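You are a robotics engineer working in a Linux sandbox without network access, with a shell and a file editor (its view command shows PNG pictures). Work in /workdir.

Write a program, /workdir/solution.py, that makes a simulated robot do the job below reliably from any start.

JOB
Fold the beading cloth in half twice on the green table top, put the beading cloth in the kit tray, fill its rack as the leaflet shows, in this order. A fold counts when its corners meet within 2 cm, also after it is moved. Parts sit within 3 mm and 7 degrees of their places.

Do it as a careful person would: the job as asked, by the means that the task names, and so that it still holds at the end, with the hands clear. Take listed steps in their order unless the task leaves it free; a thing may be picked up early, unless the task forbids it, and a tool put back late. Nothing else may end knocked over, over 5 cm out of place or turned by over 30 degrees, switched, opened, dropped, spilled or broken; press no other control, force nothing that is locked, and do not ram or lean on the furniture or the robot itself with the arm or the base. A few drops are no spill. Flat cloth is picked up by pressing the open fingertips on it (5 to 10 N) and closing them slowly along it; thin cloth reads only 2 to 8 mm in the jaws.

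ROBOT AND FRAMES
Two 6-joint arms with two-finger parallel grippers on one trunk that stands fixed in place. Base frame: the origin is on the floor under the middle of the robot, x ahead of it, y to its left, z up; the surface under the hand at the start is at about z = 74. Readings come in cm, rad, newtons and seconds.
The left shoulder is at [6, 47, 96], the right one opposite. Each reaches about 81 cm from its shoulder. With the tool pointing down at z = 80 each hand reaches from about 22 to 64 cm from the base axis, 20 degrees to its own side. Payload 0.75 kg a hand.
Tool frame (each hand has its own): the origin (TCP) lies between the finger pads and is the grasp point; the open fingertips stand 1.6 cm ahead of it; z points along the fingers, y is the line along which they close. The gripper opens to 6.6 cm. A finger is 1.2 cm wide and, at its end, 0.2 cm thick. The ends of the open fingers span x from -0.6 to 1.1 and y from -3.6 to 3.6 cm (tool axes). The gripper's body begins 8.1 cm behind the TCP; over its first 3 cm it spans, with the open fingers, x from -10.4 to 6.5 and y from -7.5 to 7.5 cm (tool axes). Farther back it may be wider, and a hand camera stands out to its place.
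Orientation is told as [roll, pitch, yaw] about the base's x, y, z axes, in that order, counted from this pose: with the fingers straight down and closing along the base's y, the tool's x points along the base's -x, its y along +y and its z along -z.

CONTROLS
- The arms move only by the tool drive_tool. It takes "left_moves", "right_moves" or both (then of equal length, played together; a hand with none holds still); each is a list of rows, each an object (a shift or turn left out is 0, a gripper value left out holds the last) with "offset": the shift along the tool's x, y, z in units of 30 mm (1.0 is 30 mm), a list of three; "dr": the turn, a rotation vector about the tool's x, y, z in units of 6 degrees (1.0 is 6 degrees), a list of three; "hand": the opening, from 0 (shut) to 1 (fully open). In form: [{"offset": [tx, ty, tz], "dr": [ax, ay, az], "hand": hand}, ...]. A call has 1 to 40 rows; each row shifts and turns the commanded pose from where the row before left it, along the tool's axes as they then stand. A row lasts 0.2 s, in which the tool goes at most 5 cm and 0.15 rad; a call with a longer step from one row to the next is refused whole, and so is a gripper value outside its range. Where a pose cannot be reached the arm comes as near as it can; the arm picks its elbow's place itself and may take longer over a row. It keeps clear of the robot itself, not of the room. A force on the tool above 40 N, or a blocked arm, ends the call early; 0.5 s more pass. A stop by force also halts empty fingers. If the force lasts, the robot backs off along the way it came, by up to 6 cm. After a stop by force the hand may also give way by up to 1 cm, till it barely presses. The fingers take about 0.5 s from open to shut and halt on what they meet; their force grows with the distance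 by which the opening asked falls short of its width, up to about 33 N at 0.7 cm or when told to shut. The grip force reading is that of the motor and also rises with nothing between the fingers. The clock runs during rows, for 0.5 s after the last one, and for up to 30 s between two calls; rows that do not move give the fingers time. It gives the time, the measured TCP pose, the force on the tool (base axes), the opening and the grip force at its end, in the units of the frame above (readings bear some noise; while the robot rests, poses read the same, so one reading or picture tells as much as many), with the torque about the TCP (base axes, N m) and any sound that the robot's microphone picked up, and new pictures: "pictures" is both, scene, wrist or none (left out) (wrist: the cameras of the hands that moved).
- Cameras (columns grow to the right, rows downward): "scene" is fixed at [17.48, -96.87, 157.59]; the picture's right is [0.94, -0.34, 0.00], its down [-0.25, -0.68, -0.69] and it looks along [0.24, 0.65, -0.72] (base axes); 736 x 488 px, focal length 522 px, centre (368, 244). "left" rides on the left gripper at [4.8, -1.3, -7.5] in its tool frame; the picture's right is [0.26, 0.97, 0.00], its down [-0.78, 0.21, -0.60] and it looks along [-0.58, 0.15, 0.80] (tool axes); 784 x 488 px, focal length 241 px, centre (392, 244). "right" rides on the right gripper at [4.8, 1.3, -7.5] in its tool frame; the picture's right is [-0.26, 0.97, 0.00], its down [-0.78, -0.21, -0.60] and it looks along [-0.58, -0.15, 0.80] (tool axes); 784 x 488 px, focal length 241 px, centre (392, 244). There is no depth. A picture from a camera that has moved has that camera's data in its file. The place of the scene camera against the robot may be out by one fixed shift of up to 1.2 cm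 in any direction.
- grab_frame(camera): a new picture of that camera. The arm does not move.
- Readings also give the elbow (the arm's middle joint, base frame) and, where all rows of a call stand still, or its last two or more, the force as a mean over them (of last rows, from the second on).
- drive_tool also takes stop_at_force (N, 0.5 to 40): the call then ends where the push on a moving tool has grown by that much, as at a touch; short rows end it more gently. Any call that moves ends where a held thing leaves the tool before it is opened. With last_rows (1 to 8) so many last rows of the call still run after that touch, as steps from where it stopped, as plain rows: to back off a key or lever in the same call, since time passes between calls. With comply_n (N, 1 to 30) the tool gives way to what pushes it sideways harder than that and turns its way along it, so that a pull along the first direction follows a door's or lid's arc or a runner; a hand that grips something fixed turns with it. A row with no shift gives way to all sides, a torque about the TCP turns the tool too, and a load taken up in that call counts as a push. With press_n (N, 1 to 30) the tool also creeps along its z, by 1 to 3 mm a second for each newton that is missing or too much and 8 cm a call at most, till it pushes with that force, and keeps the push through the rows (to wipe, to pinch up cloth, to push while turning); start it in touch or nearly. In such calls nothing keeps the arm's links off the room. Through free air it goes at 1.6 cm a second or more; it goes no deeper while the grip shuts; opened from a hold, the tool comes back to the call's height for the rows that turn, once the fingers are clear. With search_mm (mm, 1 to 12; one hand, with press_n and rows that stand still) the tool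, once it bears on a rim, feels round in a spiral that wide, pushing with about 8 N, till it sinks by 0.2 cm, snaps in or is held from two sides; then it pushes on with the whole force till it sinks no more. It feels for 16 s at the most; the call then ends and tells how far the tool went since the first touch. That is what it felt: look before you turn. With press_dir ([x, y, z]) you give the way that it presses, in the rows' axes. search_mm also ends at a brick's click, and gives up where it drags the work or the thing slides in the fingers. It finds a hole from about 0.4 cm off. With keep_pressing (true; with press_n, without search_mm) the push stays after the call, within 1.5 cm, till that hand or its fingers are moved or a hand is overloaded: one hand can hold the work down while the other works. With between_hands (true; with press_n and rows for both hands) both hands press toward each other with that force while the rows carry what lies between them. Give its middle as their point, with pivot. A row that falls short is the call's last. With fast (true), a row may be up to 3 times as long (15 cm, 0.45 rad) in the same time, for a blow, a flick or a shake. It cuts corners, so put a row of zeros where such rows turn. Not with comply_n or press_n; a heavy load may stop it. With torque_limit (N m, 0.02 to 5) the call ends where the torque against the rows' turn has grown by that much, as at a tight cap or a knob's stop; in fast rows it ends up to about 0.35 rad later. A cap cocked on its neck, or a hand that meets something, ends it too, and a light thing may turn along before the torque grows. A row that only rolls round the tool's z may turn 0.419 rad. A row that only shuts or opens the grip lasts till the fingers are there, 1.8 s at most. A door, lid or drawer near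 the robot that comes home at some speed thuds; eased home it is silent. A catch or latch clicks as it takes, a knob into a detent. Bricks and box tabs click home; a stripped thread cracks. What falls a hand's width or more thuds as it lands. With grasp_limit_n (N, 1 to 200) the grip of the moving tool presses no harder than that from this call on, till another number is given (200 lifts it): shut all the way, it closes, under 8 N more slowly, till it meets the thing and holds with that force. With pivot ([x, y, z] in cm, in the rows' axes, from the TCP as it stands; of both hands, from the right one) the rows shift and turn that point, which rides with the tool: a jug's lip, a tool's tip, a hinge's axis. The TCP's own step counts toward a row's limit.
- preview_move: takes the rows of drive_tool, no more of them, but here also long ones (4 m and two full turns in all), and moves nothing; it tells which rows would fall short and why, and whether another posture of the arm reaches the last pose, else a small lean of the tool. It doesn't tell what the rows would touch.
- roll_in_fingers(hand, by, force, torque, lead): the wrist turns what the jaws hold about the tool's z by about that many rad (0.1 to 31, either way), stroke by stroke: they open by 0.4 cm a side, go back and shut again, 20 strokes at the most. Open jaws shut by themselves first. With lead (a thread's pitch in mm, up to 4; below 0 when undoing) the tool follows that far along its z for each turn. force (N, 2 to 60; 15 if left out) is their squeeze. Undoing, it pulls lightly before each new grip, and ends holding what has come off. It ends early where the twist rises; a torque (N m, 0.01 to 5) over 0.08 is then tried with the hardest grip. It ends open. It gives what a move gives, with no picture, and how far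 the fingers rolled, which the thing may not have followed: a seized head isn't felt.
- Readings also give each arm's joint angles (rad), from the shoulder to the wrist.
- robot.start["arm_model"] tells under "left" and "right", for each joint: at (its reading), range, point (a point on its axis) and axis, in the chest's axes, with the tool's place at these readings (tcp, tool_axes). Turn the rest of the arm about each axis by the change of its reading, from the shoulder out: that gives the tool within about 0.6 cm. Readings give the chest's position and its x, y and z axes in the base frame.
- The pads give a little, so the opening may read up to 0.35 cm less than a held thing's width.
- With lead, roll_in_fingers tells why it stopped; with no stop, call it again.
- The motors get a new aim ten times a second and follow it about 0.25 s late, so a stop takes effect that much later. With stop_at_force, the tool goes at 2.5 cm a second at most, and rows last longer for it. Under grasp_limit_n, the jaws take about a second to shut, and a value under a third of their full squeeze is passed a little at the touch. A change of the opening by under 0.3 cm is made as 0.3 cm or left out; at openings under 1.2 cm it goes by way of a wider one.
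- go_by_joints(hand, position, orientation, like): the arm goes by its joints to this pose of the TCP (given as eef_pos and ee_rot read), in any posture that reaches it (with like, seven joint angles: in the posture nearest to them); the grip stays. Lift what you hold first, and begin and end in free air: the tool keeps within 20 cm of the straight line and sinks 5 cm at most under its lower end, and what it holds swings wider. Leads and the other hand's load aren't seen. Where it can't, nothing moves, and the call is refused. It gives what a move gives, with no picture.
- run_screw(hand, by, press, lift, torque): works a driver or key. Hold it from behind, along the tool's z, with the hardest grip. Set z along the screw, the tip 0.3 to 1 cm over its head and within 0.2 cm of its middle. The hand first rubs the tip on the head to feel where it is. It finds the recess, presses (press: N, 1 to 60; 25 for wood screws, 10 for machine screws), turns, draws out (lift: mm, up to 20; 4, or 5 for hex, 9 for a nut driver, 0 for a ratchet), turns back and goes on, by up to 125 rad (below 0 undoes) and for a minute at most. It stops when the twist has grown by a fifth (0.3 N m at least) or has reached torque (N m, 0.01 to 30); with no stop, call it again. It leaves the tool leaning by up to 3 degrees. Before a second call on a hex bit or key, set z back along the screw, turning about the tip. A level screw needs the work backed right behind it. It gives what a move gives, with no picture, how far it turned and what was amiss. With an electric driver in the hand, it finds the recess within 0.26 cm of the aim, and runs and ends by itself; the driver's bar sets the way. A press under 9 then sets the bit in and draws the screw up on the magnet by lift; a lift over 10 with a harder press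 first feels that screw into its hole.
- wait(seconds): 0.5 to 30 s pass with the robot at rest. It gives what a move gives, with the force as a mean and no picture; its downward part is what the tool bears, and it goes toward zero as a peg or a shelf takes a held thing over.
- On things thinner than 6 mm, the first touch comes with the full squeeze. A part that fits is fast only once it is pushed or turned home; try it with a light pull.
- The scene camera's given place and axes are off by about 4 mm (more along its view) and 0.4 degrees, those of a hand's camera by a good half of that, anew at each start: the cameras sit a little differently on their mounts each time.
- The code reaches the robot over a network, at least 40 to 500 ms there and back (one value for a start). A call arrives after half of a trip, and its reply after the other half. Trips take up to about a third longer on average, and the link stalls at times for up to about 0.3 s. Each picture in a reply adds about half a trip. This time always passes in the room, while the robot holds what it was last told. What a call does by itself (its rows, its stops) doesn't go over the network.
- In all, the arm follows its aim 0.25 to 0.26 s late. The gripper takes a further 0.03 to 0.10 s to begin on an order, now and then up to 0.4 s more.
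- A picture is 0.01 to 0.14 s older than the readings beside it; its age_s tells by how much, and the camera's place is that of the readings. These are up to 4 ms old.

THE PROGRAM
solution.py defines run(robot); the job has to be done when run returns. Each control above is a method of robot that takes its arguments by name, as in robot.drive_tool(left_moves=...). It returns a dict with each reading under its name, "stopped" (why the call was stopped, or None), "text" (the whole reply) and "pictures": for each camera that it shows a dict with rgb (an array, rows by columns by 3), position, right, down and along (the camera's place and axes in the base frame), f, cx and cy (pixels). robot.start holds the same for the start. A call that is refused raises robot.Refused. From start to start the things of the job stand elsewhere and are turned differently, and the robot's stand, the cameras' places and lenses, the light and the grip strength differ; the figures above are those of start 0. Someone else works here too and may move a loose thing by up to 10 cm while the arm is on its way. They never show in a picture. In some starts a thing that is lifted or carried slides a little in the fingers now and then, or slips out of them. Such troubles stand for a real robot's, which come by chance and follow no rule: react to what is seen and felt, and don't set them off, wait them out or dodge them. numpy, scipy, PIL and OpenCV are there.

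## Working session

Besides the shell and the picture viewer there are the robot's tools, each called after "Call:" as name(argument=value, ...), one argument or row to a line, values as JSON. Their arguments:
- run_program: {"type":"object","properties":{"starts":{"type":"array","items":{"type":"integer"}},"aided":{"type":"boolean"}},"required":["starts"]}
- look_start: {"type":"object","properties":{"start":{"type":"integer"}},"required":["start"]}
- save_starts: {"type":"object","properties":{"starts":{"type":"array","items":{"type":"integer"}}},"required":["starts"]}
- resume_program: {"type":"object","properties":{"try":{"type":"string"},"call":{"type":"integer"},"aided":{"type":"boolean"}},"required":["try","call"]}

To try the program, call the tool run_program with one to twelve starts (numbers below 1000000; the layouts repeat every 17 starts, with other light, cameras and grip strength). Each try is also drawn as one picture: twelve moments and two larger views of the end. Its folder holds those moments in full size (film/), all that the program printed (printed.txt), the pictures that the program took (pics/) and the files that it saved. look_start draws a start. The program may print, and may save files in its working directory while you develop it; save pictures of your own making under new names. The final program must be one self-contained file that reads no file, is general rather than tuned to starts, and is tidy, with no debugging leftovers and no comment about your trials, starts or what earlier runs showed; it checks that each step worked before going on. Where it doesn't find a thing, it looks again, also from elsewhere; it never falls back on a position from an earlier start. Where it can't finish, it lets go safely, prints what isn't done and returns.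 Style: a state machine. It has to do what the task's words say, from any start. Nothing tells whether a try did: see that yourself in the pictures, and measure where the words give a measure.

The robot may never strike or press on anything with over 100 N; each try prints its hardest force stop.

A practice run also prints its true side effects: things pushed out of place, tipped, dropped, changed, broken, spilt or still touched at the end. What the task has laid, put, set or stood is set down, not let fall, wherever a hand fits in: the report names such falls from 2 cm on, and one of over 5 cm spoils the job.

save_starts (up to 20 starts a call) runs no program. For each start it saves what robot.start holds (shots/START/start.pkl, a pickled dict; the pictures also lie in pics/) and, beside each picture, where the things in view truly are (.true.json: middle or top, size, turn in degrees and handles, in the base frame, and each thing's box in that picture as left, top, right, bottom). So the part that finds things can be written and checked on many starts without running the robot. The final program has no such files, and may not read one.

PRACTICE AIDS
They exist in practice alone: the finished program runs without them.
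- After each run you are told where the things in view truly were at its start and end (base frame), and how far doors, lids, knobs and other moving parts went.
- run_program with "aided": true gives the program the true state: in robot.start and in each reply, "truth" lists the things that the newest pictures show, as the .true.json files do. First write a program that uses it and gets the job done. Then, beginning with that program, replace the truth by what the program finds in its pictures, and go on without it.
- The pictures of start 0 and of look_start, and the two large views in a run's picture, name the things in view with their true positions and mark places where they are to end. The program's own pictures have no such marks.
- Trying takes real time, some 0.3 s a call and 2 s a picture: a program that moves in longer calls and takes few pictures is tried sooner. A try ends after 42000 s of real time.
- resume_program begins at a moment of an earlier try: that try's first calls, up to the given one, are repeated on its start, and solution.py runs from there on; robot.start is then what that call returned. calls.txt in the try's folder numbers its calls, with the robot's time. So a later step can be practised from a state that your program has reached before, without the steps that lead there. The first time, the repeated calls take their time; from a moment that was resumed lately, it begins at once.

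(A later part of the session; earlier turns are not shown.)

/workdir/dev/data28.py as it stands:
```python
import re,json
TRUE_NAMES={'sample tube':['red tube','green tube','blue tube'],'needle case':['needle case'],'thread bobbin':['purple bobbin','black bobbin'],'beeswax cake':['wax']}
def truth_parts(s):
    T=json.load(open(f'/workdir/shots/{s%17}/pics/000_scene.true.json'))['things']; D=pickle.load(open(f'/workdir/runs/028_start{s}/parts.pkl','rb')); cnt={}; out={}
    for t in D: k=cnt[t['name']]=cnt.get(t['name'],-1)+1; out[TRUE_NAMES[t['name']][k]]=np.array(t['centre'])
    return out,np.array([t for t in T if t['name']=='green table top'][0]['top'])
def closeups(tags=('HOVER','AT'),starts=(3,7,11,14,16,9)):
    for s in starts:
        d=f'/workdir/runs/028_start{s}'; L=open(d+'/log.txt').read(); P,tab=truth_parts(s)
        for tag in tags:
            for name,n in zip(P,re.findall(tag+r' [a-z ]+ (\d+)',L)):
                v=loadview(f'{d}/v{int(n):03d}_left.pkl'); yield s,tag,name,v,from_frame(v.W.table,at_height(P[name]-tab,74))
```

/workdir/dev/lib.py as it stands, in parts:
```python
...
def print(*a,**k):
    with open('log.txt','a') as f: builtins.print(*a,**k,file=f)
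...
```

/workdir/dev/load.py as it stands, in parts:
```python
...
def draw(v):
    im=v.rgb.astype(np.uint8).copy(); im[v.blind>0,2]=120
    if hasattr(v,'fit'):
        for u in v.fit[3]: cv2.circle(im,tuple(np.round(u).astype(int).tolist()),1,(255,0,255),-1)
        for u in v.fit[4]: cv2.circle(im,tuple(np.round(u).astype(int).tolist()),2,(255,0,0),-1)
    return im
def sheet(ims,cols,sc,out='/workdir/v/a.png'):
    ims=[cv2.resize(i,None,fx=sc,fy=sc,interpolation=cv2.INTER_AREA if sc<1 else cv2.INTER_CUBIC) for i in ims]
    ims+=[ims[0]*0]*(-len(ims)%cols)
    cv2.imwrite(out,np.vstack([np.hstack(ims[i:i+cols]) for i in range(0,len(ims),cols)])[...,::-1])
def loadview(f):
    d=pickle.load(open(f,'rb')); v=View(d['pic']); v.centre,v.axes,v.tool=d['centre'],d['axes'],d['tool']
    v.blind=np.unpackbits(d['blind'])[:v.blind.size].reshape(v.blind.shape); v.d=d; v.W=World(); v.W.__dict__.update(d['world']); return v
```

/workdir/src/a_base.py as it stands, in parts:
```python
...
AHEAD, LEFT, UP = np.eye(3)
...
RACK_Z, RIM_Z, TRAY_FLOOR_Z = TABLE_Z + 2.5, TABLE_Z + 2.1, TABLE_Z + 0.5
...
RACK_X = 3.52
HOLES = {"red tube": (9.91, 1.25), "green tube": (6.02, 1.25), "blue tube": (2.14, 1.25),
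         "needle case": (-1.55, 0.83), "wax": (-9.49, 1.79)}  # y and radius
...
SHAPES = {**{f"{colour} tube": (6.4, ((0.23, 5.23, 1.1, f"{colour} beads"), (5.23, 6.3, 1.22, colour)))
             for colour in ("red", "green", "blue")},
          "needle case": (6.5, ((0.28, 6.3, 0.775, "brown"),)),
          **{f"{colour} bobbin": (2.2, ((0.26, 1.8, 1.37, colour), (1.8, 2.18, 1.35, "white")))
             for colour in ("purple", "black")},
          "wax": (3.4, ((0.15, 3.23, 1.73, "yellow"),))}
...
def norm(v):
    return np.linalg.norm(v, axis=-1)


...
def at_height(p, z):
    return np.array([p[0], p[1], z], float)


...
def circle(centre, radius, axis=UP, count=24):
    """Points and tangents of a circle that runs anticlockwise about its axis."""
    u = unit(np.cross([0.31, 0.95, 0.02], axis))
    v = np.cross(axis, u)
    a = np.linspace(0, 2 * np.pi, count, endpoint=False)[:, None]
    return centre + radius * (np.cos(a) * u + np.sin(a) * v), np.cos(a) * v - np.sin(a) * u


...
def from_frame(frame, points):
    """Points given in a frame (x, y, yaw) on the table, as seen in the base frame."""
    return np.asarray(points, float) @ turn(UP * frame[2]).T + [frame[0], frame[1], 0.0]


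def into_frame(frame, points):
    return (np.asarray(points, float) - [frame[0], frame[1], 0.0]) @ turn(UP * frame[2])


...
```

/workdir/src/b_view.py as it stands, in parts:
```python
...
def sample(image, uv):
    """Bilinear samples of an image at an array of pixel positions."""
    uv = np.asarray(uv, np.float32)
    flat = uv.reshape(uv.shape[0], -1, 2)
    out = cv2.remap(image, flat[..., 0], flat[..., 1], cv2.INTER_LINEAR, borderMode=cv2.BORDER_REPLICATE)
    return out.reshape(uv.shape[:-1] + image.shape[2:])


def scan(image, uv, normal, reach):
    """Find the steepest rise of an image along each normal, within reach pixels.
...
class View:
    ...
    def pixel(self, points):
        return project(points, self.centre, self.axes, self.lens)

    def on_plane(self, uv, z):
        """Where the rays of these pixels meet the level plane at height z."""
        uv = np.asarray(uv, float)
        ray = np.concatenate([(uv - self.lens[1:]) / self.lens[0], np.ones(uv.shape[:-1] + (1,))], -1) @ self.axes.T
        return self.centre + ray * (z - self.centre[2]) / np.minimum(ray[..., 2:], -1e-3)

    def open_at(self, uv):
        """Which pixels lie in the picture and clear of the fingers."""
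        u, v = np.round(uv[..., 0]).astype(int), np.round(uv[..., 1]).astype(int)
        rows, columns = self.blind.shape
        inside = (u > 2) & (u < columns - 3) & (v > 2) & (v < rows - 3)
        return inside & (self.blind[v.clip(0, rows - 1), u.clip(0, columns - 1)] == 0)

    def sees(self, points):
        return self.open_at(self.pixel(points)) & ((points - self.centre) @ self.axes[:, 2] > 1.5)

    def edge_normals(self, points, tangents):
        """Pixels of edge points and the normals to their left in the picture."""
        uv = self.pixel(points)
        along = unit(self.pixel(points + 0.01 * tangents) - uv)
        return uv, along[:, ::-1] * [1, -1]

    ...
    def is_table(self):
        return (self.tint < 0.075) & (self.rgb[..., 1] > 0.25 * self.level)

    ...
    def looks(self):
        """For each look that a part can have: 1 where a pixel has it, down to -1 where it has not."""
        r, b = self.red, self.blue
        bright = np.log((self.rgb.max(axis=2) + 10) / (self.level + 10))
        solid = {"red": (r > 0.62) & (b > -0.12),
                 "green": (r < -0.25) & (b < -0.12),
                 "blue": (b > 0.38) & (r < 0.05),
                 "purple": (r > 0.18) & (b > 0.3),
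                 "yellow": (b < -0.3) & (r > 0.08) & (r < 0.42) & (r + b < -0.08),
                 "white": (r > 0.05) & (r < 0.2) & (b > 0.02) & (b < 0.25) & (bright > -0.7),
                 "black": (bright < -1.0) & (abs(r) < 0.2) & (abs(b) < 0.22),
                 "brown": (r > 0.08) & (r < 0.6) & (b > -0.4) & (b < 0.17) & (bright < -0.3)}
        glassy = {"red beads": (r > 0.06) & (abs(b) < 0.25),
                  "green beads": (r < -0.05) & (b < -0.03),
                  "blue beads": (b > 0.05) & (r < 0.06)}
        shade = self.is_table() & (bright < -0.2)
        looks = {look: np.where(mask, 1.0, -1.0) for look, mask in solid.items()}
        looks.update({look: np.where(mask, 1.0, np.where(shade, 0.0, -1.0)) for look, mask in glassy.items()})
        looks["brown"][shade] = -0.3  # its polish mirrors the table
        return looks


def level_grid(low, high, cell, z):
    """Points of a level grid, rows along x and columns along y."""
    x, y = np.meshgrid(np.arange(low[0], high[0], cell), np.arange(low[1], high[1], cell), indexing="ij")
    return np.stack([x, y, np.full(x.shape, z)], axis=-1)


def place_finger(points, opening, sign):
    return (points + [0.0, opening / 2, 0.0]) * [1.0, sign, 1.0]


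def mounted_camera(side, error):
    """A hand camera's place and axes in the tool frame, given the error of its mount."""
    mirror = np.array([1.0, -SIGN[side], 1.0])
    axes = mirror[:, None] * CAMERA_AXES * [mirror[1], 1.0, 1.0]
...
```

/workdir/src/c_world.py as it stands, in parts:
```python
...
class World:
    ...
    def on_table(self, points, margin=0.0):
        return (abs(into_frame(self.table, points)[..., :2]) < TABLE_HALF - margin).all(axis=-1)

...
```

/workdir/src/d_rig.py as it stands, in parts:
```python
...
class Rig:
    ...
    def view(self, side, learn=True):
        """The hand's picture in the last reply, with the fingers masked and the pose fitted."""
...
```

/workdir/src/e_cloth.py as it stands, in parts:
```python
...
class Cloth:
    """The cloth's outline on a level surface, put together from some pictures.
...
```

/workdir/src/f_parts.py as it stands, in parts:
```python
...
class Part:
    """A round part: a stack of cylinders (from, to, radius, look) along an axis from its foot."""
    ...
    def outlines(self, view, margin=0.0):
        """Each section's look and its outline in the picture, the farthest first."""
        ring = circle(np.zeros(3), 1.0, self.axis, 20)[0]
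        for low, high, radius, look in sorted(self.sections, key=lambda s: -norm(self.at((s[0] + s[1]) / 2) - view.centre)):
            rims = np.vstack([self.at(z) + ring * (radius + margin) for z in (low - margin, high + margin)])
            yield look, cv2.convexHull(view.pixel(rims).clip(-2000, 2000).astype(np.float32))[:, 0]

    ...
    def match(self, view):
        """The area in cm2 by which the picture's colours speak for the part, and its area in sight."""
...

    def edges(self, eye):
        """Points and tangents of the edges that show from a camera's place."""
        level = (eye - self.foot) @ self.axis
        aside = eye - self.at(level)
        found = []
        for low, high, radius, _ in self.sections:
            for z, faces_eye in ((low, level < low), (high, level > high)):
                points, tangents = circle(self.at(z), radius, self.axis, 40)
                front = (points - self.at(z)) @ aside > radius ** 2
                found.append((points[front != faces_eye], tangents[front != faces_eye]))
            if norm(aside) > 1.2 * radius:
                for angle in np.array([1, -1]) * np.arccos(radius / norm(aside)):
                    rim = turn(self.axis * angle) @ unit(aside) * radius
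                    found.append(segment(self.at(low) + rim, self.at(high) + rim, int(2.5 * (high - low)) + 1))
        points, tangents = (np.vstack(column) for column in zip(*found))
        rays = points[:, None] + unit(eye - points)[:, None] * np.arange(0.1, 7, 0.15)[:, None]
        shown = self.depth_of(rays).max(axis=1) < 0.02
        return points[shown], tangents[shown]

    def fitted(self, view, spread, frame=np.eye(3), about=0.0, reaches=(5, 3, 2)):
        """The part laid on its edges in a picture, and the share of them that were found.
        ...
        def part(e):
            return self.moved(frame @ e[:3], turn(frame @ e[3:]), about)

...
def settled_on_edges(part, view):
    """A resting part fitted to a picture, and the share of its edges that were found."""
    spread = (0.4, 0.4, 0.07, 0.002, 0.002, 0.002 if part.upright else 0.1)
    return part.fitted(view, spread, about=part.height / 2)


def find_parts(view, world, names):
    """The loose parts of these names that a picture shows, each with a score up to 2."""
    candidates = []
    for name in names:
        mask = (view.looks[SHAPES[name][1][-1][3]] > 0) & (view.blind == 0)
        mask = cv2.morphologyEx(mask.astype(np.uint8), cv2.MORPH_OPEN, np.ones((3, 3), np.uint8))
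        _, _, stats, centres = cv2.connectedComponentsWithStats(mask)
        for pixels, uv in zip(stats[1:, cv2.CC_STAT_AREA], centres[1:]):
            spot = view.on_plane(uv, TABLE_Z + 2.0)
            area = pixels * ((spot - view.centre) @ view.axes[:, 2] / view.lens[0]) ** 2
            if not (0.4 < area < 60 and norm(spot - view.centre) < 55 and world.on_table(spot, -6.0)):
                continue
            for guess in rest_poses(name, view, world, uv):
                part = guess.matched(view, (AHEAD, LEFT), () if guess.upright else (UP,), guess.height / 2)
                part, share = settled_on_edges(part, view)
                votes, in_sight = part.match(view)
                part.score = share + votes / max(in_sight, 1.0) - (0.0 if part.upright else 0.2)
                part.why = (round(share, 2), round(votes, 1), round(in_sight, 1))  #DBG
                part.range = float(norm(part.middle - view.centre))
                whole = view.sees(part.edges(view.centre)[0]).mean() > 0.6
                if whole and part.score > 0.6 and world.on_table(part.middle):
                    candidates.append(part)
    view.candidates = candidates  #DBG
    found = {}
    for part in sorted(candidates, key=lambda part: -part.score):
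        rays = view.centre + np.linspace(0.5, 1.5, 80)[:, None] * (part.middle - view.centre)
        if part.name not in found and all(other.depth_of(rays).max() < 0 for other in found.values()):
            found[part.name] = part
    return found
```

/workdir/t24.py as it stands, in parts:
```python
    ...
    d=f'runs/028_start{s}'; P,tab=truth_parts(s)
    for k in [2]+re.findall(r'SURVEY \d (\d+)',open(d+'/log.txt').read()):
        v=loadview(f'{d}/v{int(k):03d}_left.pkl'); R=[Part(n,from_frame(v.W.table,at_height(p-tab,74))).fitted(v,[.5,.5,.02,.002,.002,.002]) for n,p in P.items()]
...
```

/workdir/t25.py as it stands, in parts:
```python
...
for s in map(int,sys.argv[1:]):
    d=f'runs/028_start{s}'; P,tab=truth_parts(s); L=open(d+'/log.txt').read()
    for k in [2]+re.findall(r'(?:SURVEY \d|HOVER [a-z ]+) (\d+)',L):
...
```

```bash
cd /workdir && python3 - <<'E'
s=open('src/f_parts.py').read()
s=s.replace('''    def edges(self, eye):''','''    def spill(self, view):
        """The share of the part's close surroundings that has the look of its topmost section."""
        outline = cv2.convexHull(np.vstack([outline for _, outline in self.outlines(view, 0.8)]))[:, 0]
        uv = np.linspace(outline, np.roll(outline, 1, axis=0), 4, endpoint=False).reshape(-1, 2)
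        weight = np.tile(norm(outline - np.roll(outline, 1, axis=0)), 4) * view.open_at(uv)
        return float((sample(view.looks[self.sections[-1][3]], uv) > 0) @ weight / (weight.sum() + 1.0))

    def edges(self, eye):''',1)
s=s.replace('''                part.score = share + votes / max(in_sight, 1.0) - (0.0 if part.upright else 0.2)
                part.why = (round(share, 2), round(votes, 1), round(in_sight, 1))  #DBG
                part.range = float(norm(part.middle - view.centre))
                whole = view.sees(part.edges(view.centre)[0]).mean() > 0.6
                if whole and part.score > 0.6 and world.on_table(part.middle):
''','''                part.range = float(norm(part.middle - view.centre))
                part.score = share + votes / max(in_sight, 1.0) - 2 * part.spill(view)
                if not part.upright:  # from afar a standing part looks much the same
                    part.score -= 0.2 + 0.03 * max(part.range - 22, 0.0)
                part.why = "%.2f %.1f/%.1f %.2f" % (share, votes, in_sight, part.spill(view))  #DBG
                whole = view.sees(part.edges(view.centre)[0]).mean() > 0.6
                if whole and part.score > 0.7 and world.on_table(part.middle, 0.8):
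''',1)
open('src/f_parts.py','w').write(s)
s=open('src/b_view.py').read()
s=s.replace("        return looks\n","        return {look: votes.astype(np.float32) for look, votes in looks.items()}\n",1)
open('src/b_view.py','w').write(s)
E
export OMP_NUM_THREADS=1; python3 t25.py 3 7 11 > v/1.txt & python3 t25.py 14 16 9 > v/2.txt; wait; cut -c1-200 v/1.txt v/2.txt
cat > t26.py <<'E'
exec(open('dev/load.py').read())
sheet([draw(loadview(f)) for f in sys.argv[1:]],2,0.9)
E
python3 t26.py runs/028_start3/v038_left.pkl runs/028_start11/v043_left.pkl
```

```text
3 31 WRONG green tube [36.14 16.17 75.22] [34.93 19.39 77.2 ] False 0.81 0.17 20.2/21.6 0.00 vis 0.88 rng 25 []
3 38 MISS needle case rng 17 []
7 4 MISS needle case rng 29 []
7 6 MISS green tube rng 32 []
11 4 WRONG red tube [60.32 31.56 75.23] [58.38 32.21 77.2 ] False 0.92 0.63 11.7/12.4 0.00 vis 0.59 rng 37 []
11 4 MISS needle case rng 29 []
11 43 MISS wax rng 19 []
[127, 2, 5] 0.7661677400271097 {'red tube': array([1.19, 1.27, 1.47]), 'green tube': array([0.74, 0.88, 1.39]), 'blue tube': array([1.22, 1.29, 1.51]), 'needle case': array([0.95, 1.15, 1.32]), 'purpl
9 2 MISS wax rng 36 []
[131, 0, 1] 0.7067722943094041 {'red tube': array([1.01, 1.38, 1.6 ]), 'green tube': array([1.35, 1.4 , 1.54]), 'blue tube': array([1.24, 1.34, 1.47]), 'needle case': array([0.73, 0.93, 1.37]), 'purpl
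```

View /workdir/v/a.png

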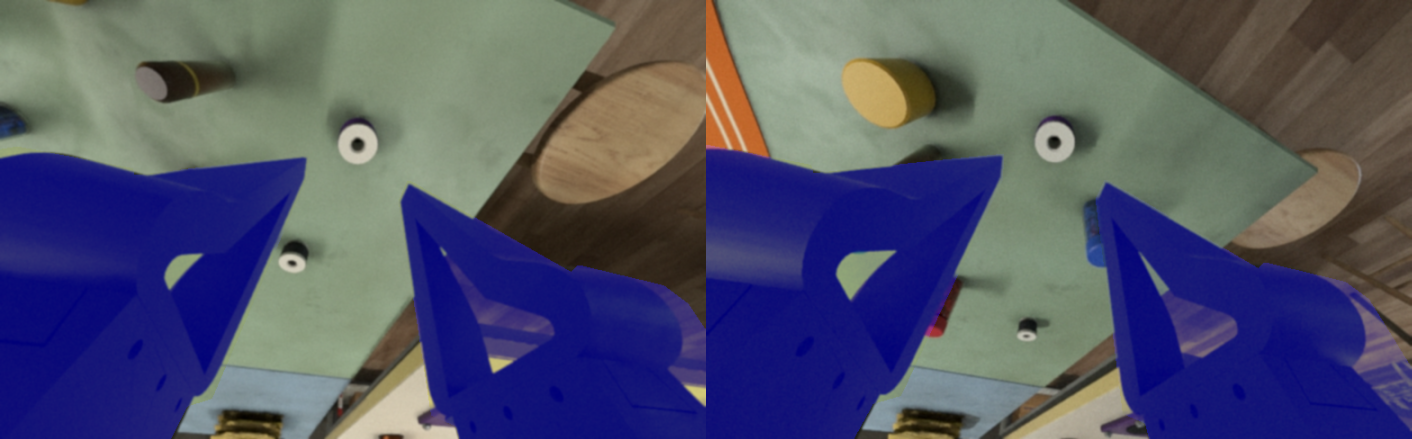

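```bash
cd /workdir && cat > t27.py <<'E'
exec(open('dev/load.py').read()); exec(open('dev/data28.py').read())
ims=[]
for s,k,n in ((3,38,'needle case'),(7,4,'needle case'),(11,4,'needle case'),(11,43,'wax'),(9,2,'wax'),(7,6,'green tube'),(3,31,'green tube')):
    v=loadview(f'runs/028_start{s}/v{k:03d}_left.pkl'); P,tab=truth_parts(s); t=Part(n,from_frame(v.W.table,at_height(P[n]-tab,74))); t,sh=settled_on_edges(t,v)
    u=v.pixel(np.array([t.at(t.height*f) for f in(1,.7,.4,.1)])); F=np.dstack([v.red,v.blue,np.log((v.rgb.max(2)+10)/(v.level+10))]).astype(np.float32)
    print(s,k,n,'%.2f'%sh,np.round(t.match(v),1),round(t.spill(v),2),*sample(F,u))
    ims.append(cv2.getRectSubPix(v.rgb.astype(np.uint8),(110,110),tuple(v.pixel(t.middle))))
sheet(ims,7,2)
E
python3 t27.py
```

```text
3 38 needle case 0.67 [ 3.2 10.3] 0.0 [ 0.15  0.13 -0.18] [ 0.28 -0.11 -1.32] [ 0.29 -0.17 -1.06] [ 0.2  -0.12 -0.99]
7 4 needle case 0.81 [1.2 7.8] 0.0 [ 0.21  0.11 -0.22] [ 0.26 -0.1  -1.23] [ 0.21 -0.31 -0.82] [ 0.12 -0.09 -0.92]
11 4 needle case 0.69 [2.6 9. ] 0.0 [ 0.18  0.13 -0.09] [ 0.25 -0.05 -1.19] [ 0.27 -0.19 -1.  ] [ 0.15 -0.12 -1.05]
11 43 wax 0.70 [-3.3 19.8] 0.0 [ 0.26 -0.3   0.34] [ 0.27 -0.32  0.32] [ 0.28 -0.35  0.31] [ 0.3  -0.83 -0.47]
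9 2 wax 0.79 [-2.5 20.9] 0.0 [ 0.19 -0.25  0.28] [ 0.19 -0.24  0.28] [ 0.19 -0.24  0.26] [ 0.29 -0.91 -0.6 ]
7 6 green tube 0.65 [ 1.1 17.6] 0.0 [-0.12 -0.04  0.18] [-0.51 -0.44 -0.86] [-0.1  -0.37 -0.74] [-0.38 -0.32 -1.1 ]
3 31 green tube 0.51 [16.  23.2] 0.0 [-0.26 -0.16  0.06] [-0.57 -0.48 -0.63] [-0.45 -0.34 -0.68] [-0.19 -0.18 -1.03]
```

View /workdir/v/a.png

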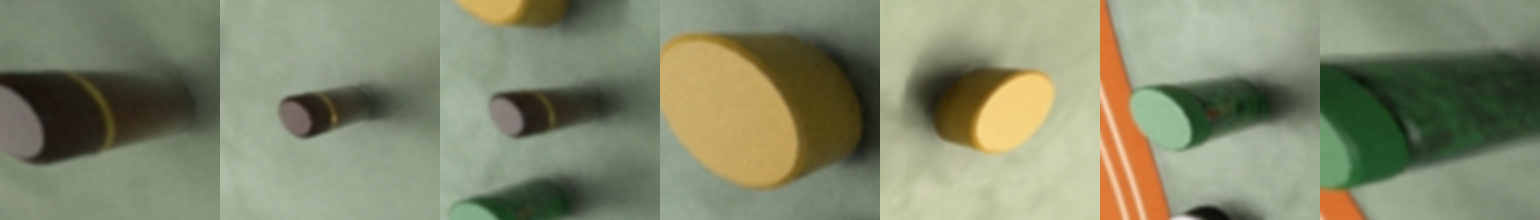

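```bash
cd /workdir && python3 - <<'E'
s=open('src/b_view.py').read()
i=s.index('        solid = {"red"'); j=s.index('\n\ndef level_grid(')
s=s[:i]+'''        shade = self.is_table() & (bright < -0.2)
        tests = {  # the plain colour, then what a glint or the glass makes of it
            "red": ((r > 0.62) & (b > -0.12), (r > 0.28) & (b > 0.05) & (b < 0.3)),
            "green": ((r < -0.25) & (b < -0.12) & (bright > -0.8), (r < -0.09) & (b < -0.02)),
            "blue": ((b > 0.38) & (r < 0.05) & (bright > -0.8), (b > 0.3) & (r < 0.05)),
            "purple": ((r > 0.18) & (b > 0.3), False),
            "yellow": ((b < -0.3) & (r > 0.08) & (r < 0.42), (b < -0.17) & (r > 0.08) & (r < 0.42) & (bright > 0)),
            "white": ((r > 0.05) & (r < 0.2) & (b > 0.02) & (b < 0.25) & (bright > -0.7), False),
            "black": ((bright < -1.0) & (abs(r) < 0.2) & (abs(b) < 0.22), False),
            "brown": ((r > 0.08) & (r < 0.6) & (b > -0.4) & (b < 0.17) & (bright < -0.3),
                      (r > 0.12) & (r < 0.6) & (abs(b) < 0.17) & (bright < 0.05)),
            "red beads": ((r > 0.06) & (abs(b) < 0.25), False),
            "green beads": ((r < -0.05) & (b < -0.03), False),
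            "blue beads": ((b > 0.05) & (r < 0.06), False)}
        looks = {}
        for look, (plain, faint) in tests.items():
            mirrors = shade & (look == "brown" or look.endswith("beads"))
            looks[look] = np.select([plain, faint & ~plain, mirrors], [1.0, 0.5, -0.15], -1.0).astype(np.float32)
        return looks
'''+s[j:]
open('src/b_view.py','w').write(s)
E
export OMP_NUM_THREADS=1; python3 t25.py 3 7 11 > v/1.txt & python3 t25.py 14 16 9 > v/2.txt; wait; cut -c1-420 v/1.txt v/2.txt
cat > t28.py <<'E'
exec(open('dev/load.py').read()); import re
# first-survey cloth sizes and rack dimensions
for d in sorted(glob.glob('runs/027_*')):
    vs=[loadview(f) for f in sorted(glob.glob(d+'/v00[012]_*.pkl'))]; c=Cloth([v for v in vs],at_height(vs[-1].W.table,0)+[-8,0,0]); print(np.round(c.size,1),round(c.area),c.sure*1,round(c.clear.mean(),2),end=' | ')
R={}
for s in (3,7,11,14,16,9):
    d=f'runs/028_start{s}'
    for k in re.findall(r'SURVEY \d (\d+)',open(d+'/log.txt').read())[1:]:
        v=loadview(f'{d}/v{int(k):03d}_right.pkl')
        for n,(y,r) in HOLES.items():
            pts,t=circle(from_frame(v.W.tray,[RACK_X,y,RACK_Z]),r,UP,40); ok=v.sees(pts)
            if ok.all() and norm(pts[0]-v.centre)<18:
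                uv,nn=v.edge_normals(pts,-t); o,st=scan(v.rgb.mean(2),uv,nn,3); q=into_frame(v.W.tray,v.on_plane(uv+nn*o[:,None],RACK_Z))[st>8]
                R.setdefault(n,[]).append(least_squares(lambda x:norm(q[:,:2]-x[:2])-x[2],[RACK_X,y,r],loss='cauchy',f_scale=.03).x)
        SHAPES['pin']=(4.6,((0,4.4,.33,'white'),))
        if int(k)>=5:
            q,sh=Part('pin',from_frame(v.W.tray,[RACK_X,-5.2,RACK_Z])).fitted(v,[.3,.3,.01,.001,.001,.001],reaches=(6,4,3,2)); R.setdefault('pin',[]).append(np.r_[into_frame(v.W.tray,q.foot)[:2],sh])
            if s in(9,16):
                im=cv2.resize(v.rgb.astype(np.uint8),None,fx=3,fy=3,interpolation=cv2.INTER_CUBIC); SHAPES['h']=(2,((0,.01,1.8,'white'),))
                for u in v.pixel(np.vstack([q.edges(v.centre)[0]]+[circle(from_frame(v.W.tray,[RACK_X,-9.49,RACK_Z-z]),1.8,UP,30)[0] for z in (1,2)])): cv2.circle(im,tuple(np.round(3*u+1).astype(int).tolist()),1,(255,0,255),-1)
                R.setdefault('im',[]).append(cv2.getRectSubPix(im,(340,520),tuple(3*v.pixel(q.at(1)-[0,1,0]))))
sheet(R.pop('im'),4,1); np.set_printoptions(precision=3)
for n,L in R.items(): print(n,len(L),np.median(L,0),np.std(L,0))
E
python3 t28.py
```

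```text
11 4 WRONG red tube [60.32 31.56 75.23] [58.38 32.21 77.2 ] False 0.97 0.68 11.7/12.4 0.00 vis 0.59 rng 37 []
[134, 1, 0] 0.5992844435903761 {'red tube': array([0.96, 1.32, 1.49]), 'green tube': array([0.72, 1.14, 1.45]), 'blue tube': array([1.24, 1.3 , 1.58]), 'needle case': array([1.01, 1.19, 1.35]), 'purple bobbin': array([0.83, 1.34, 1.52]), 'wax': array([1.26, 1.47, 1.61]), 'black bobbin': array([1.18, 1.31, 1.43])}
[132, 0, 0] 0.6391823556688097 {'red tube': array([1.3 , 1.41, 1.54]), 'green tube': array([1.36, 1.49, 1.58]), 'blue tube': array([1.24, 1.31, 1.49]), 'needle case': array([1.19, 1.22, 1.31]), 'purple bobbin': array([1.04, 1.17, 1.57]), 'wax': array([1.37, 1.51, 1.7 ]), 'black bobbin': array([1.45, 1.47, 1.57])}
[33.5 32.5] 999 [1 1 1 1] 1.0 | [33.4 32.9] 1004 [1 1 1 1] 1.0 | [33.5 32.3] 983 [1 1 1 1] 1.0 | [32.5 32.9] 925 [0 1 1 1] 0.69 | [33.6 32.6] 996 [1 1 1 1] 1.0 | [32.3 32.8] 967 [0 0 1 1] 0.75 | [33.5 32.5] 989 [1 1 1 1] 1.0 | [33.3 32.8] 1003 [1 1 1 1] 1.0 | [32.8 33.2] 1000 [1 1 1 1] 1.0 | [33.1 32.9] 997 [1 1 1 1] 0.95 | [33.4 33.2] 1002 [1 1 1 1] 1.0 | [32.7 33.6] 1003 [1 1 1 1] 1.0 | blue tube 6 [3.531 2.133 1.269] [0.004 0.005 0.006]
needle case 6 [ 3.536 -1.555  0.873] [0.004 0.009 0.005]
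pin 12 [ 3.57  -5.226  0.539] [0.039 0.028 0.066]
wax 6 [ 3.535 -9.494  1.817] [0.006 0.003 0.006]
```

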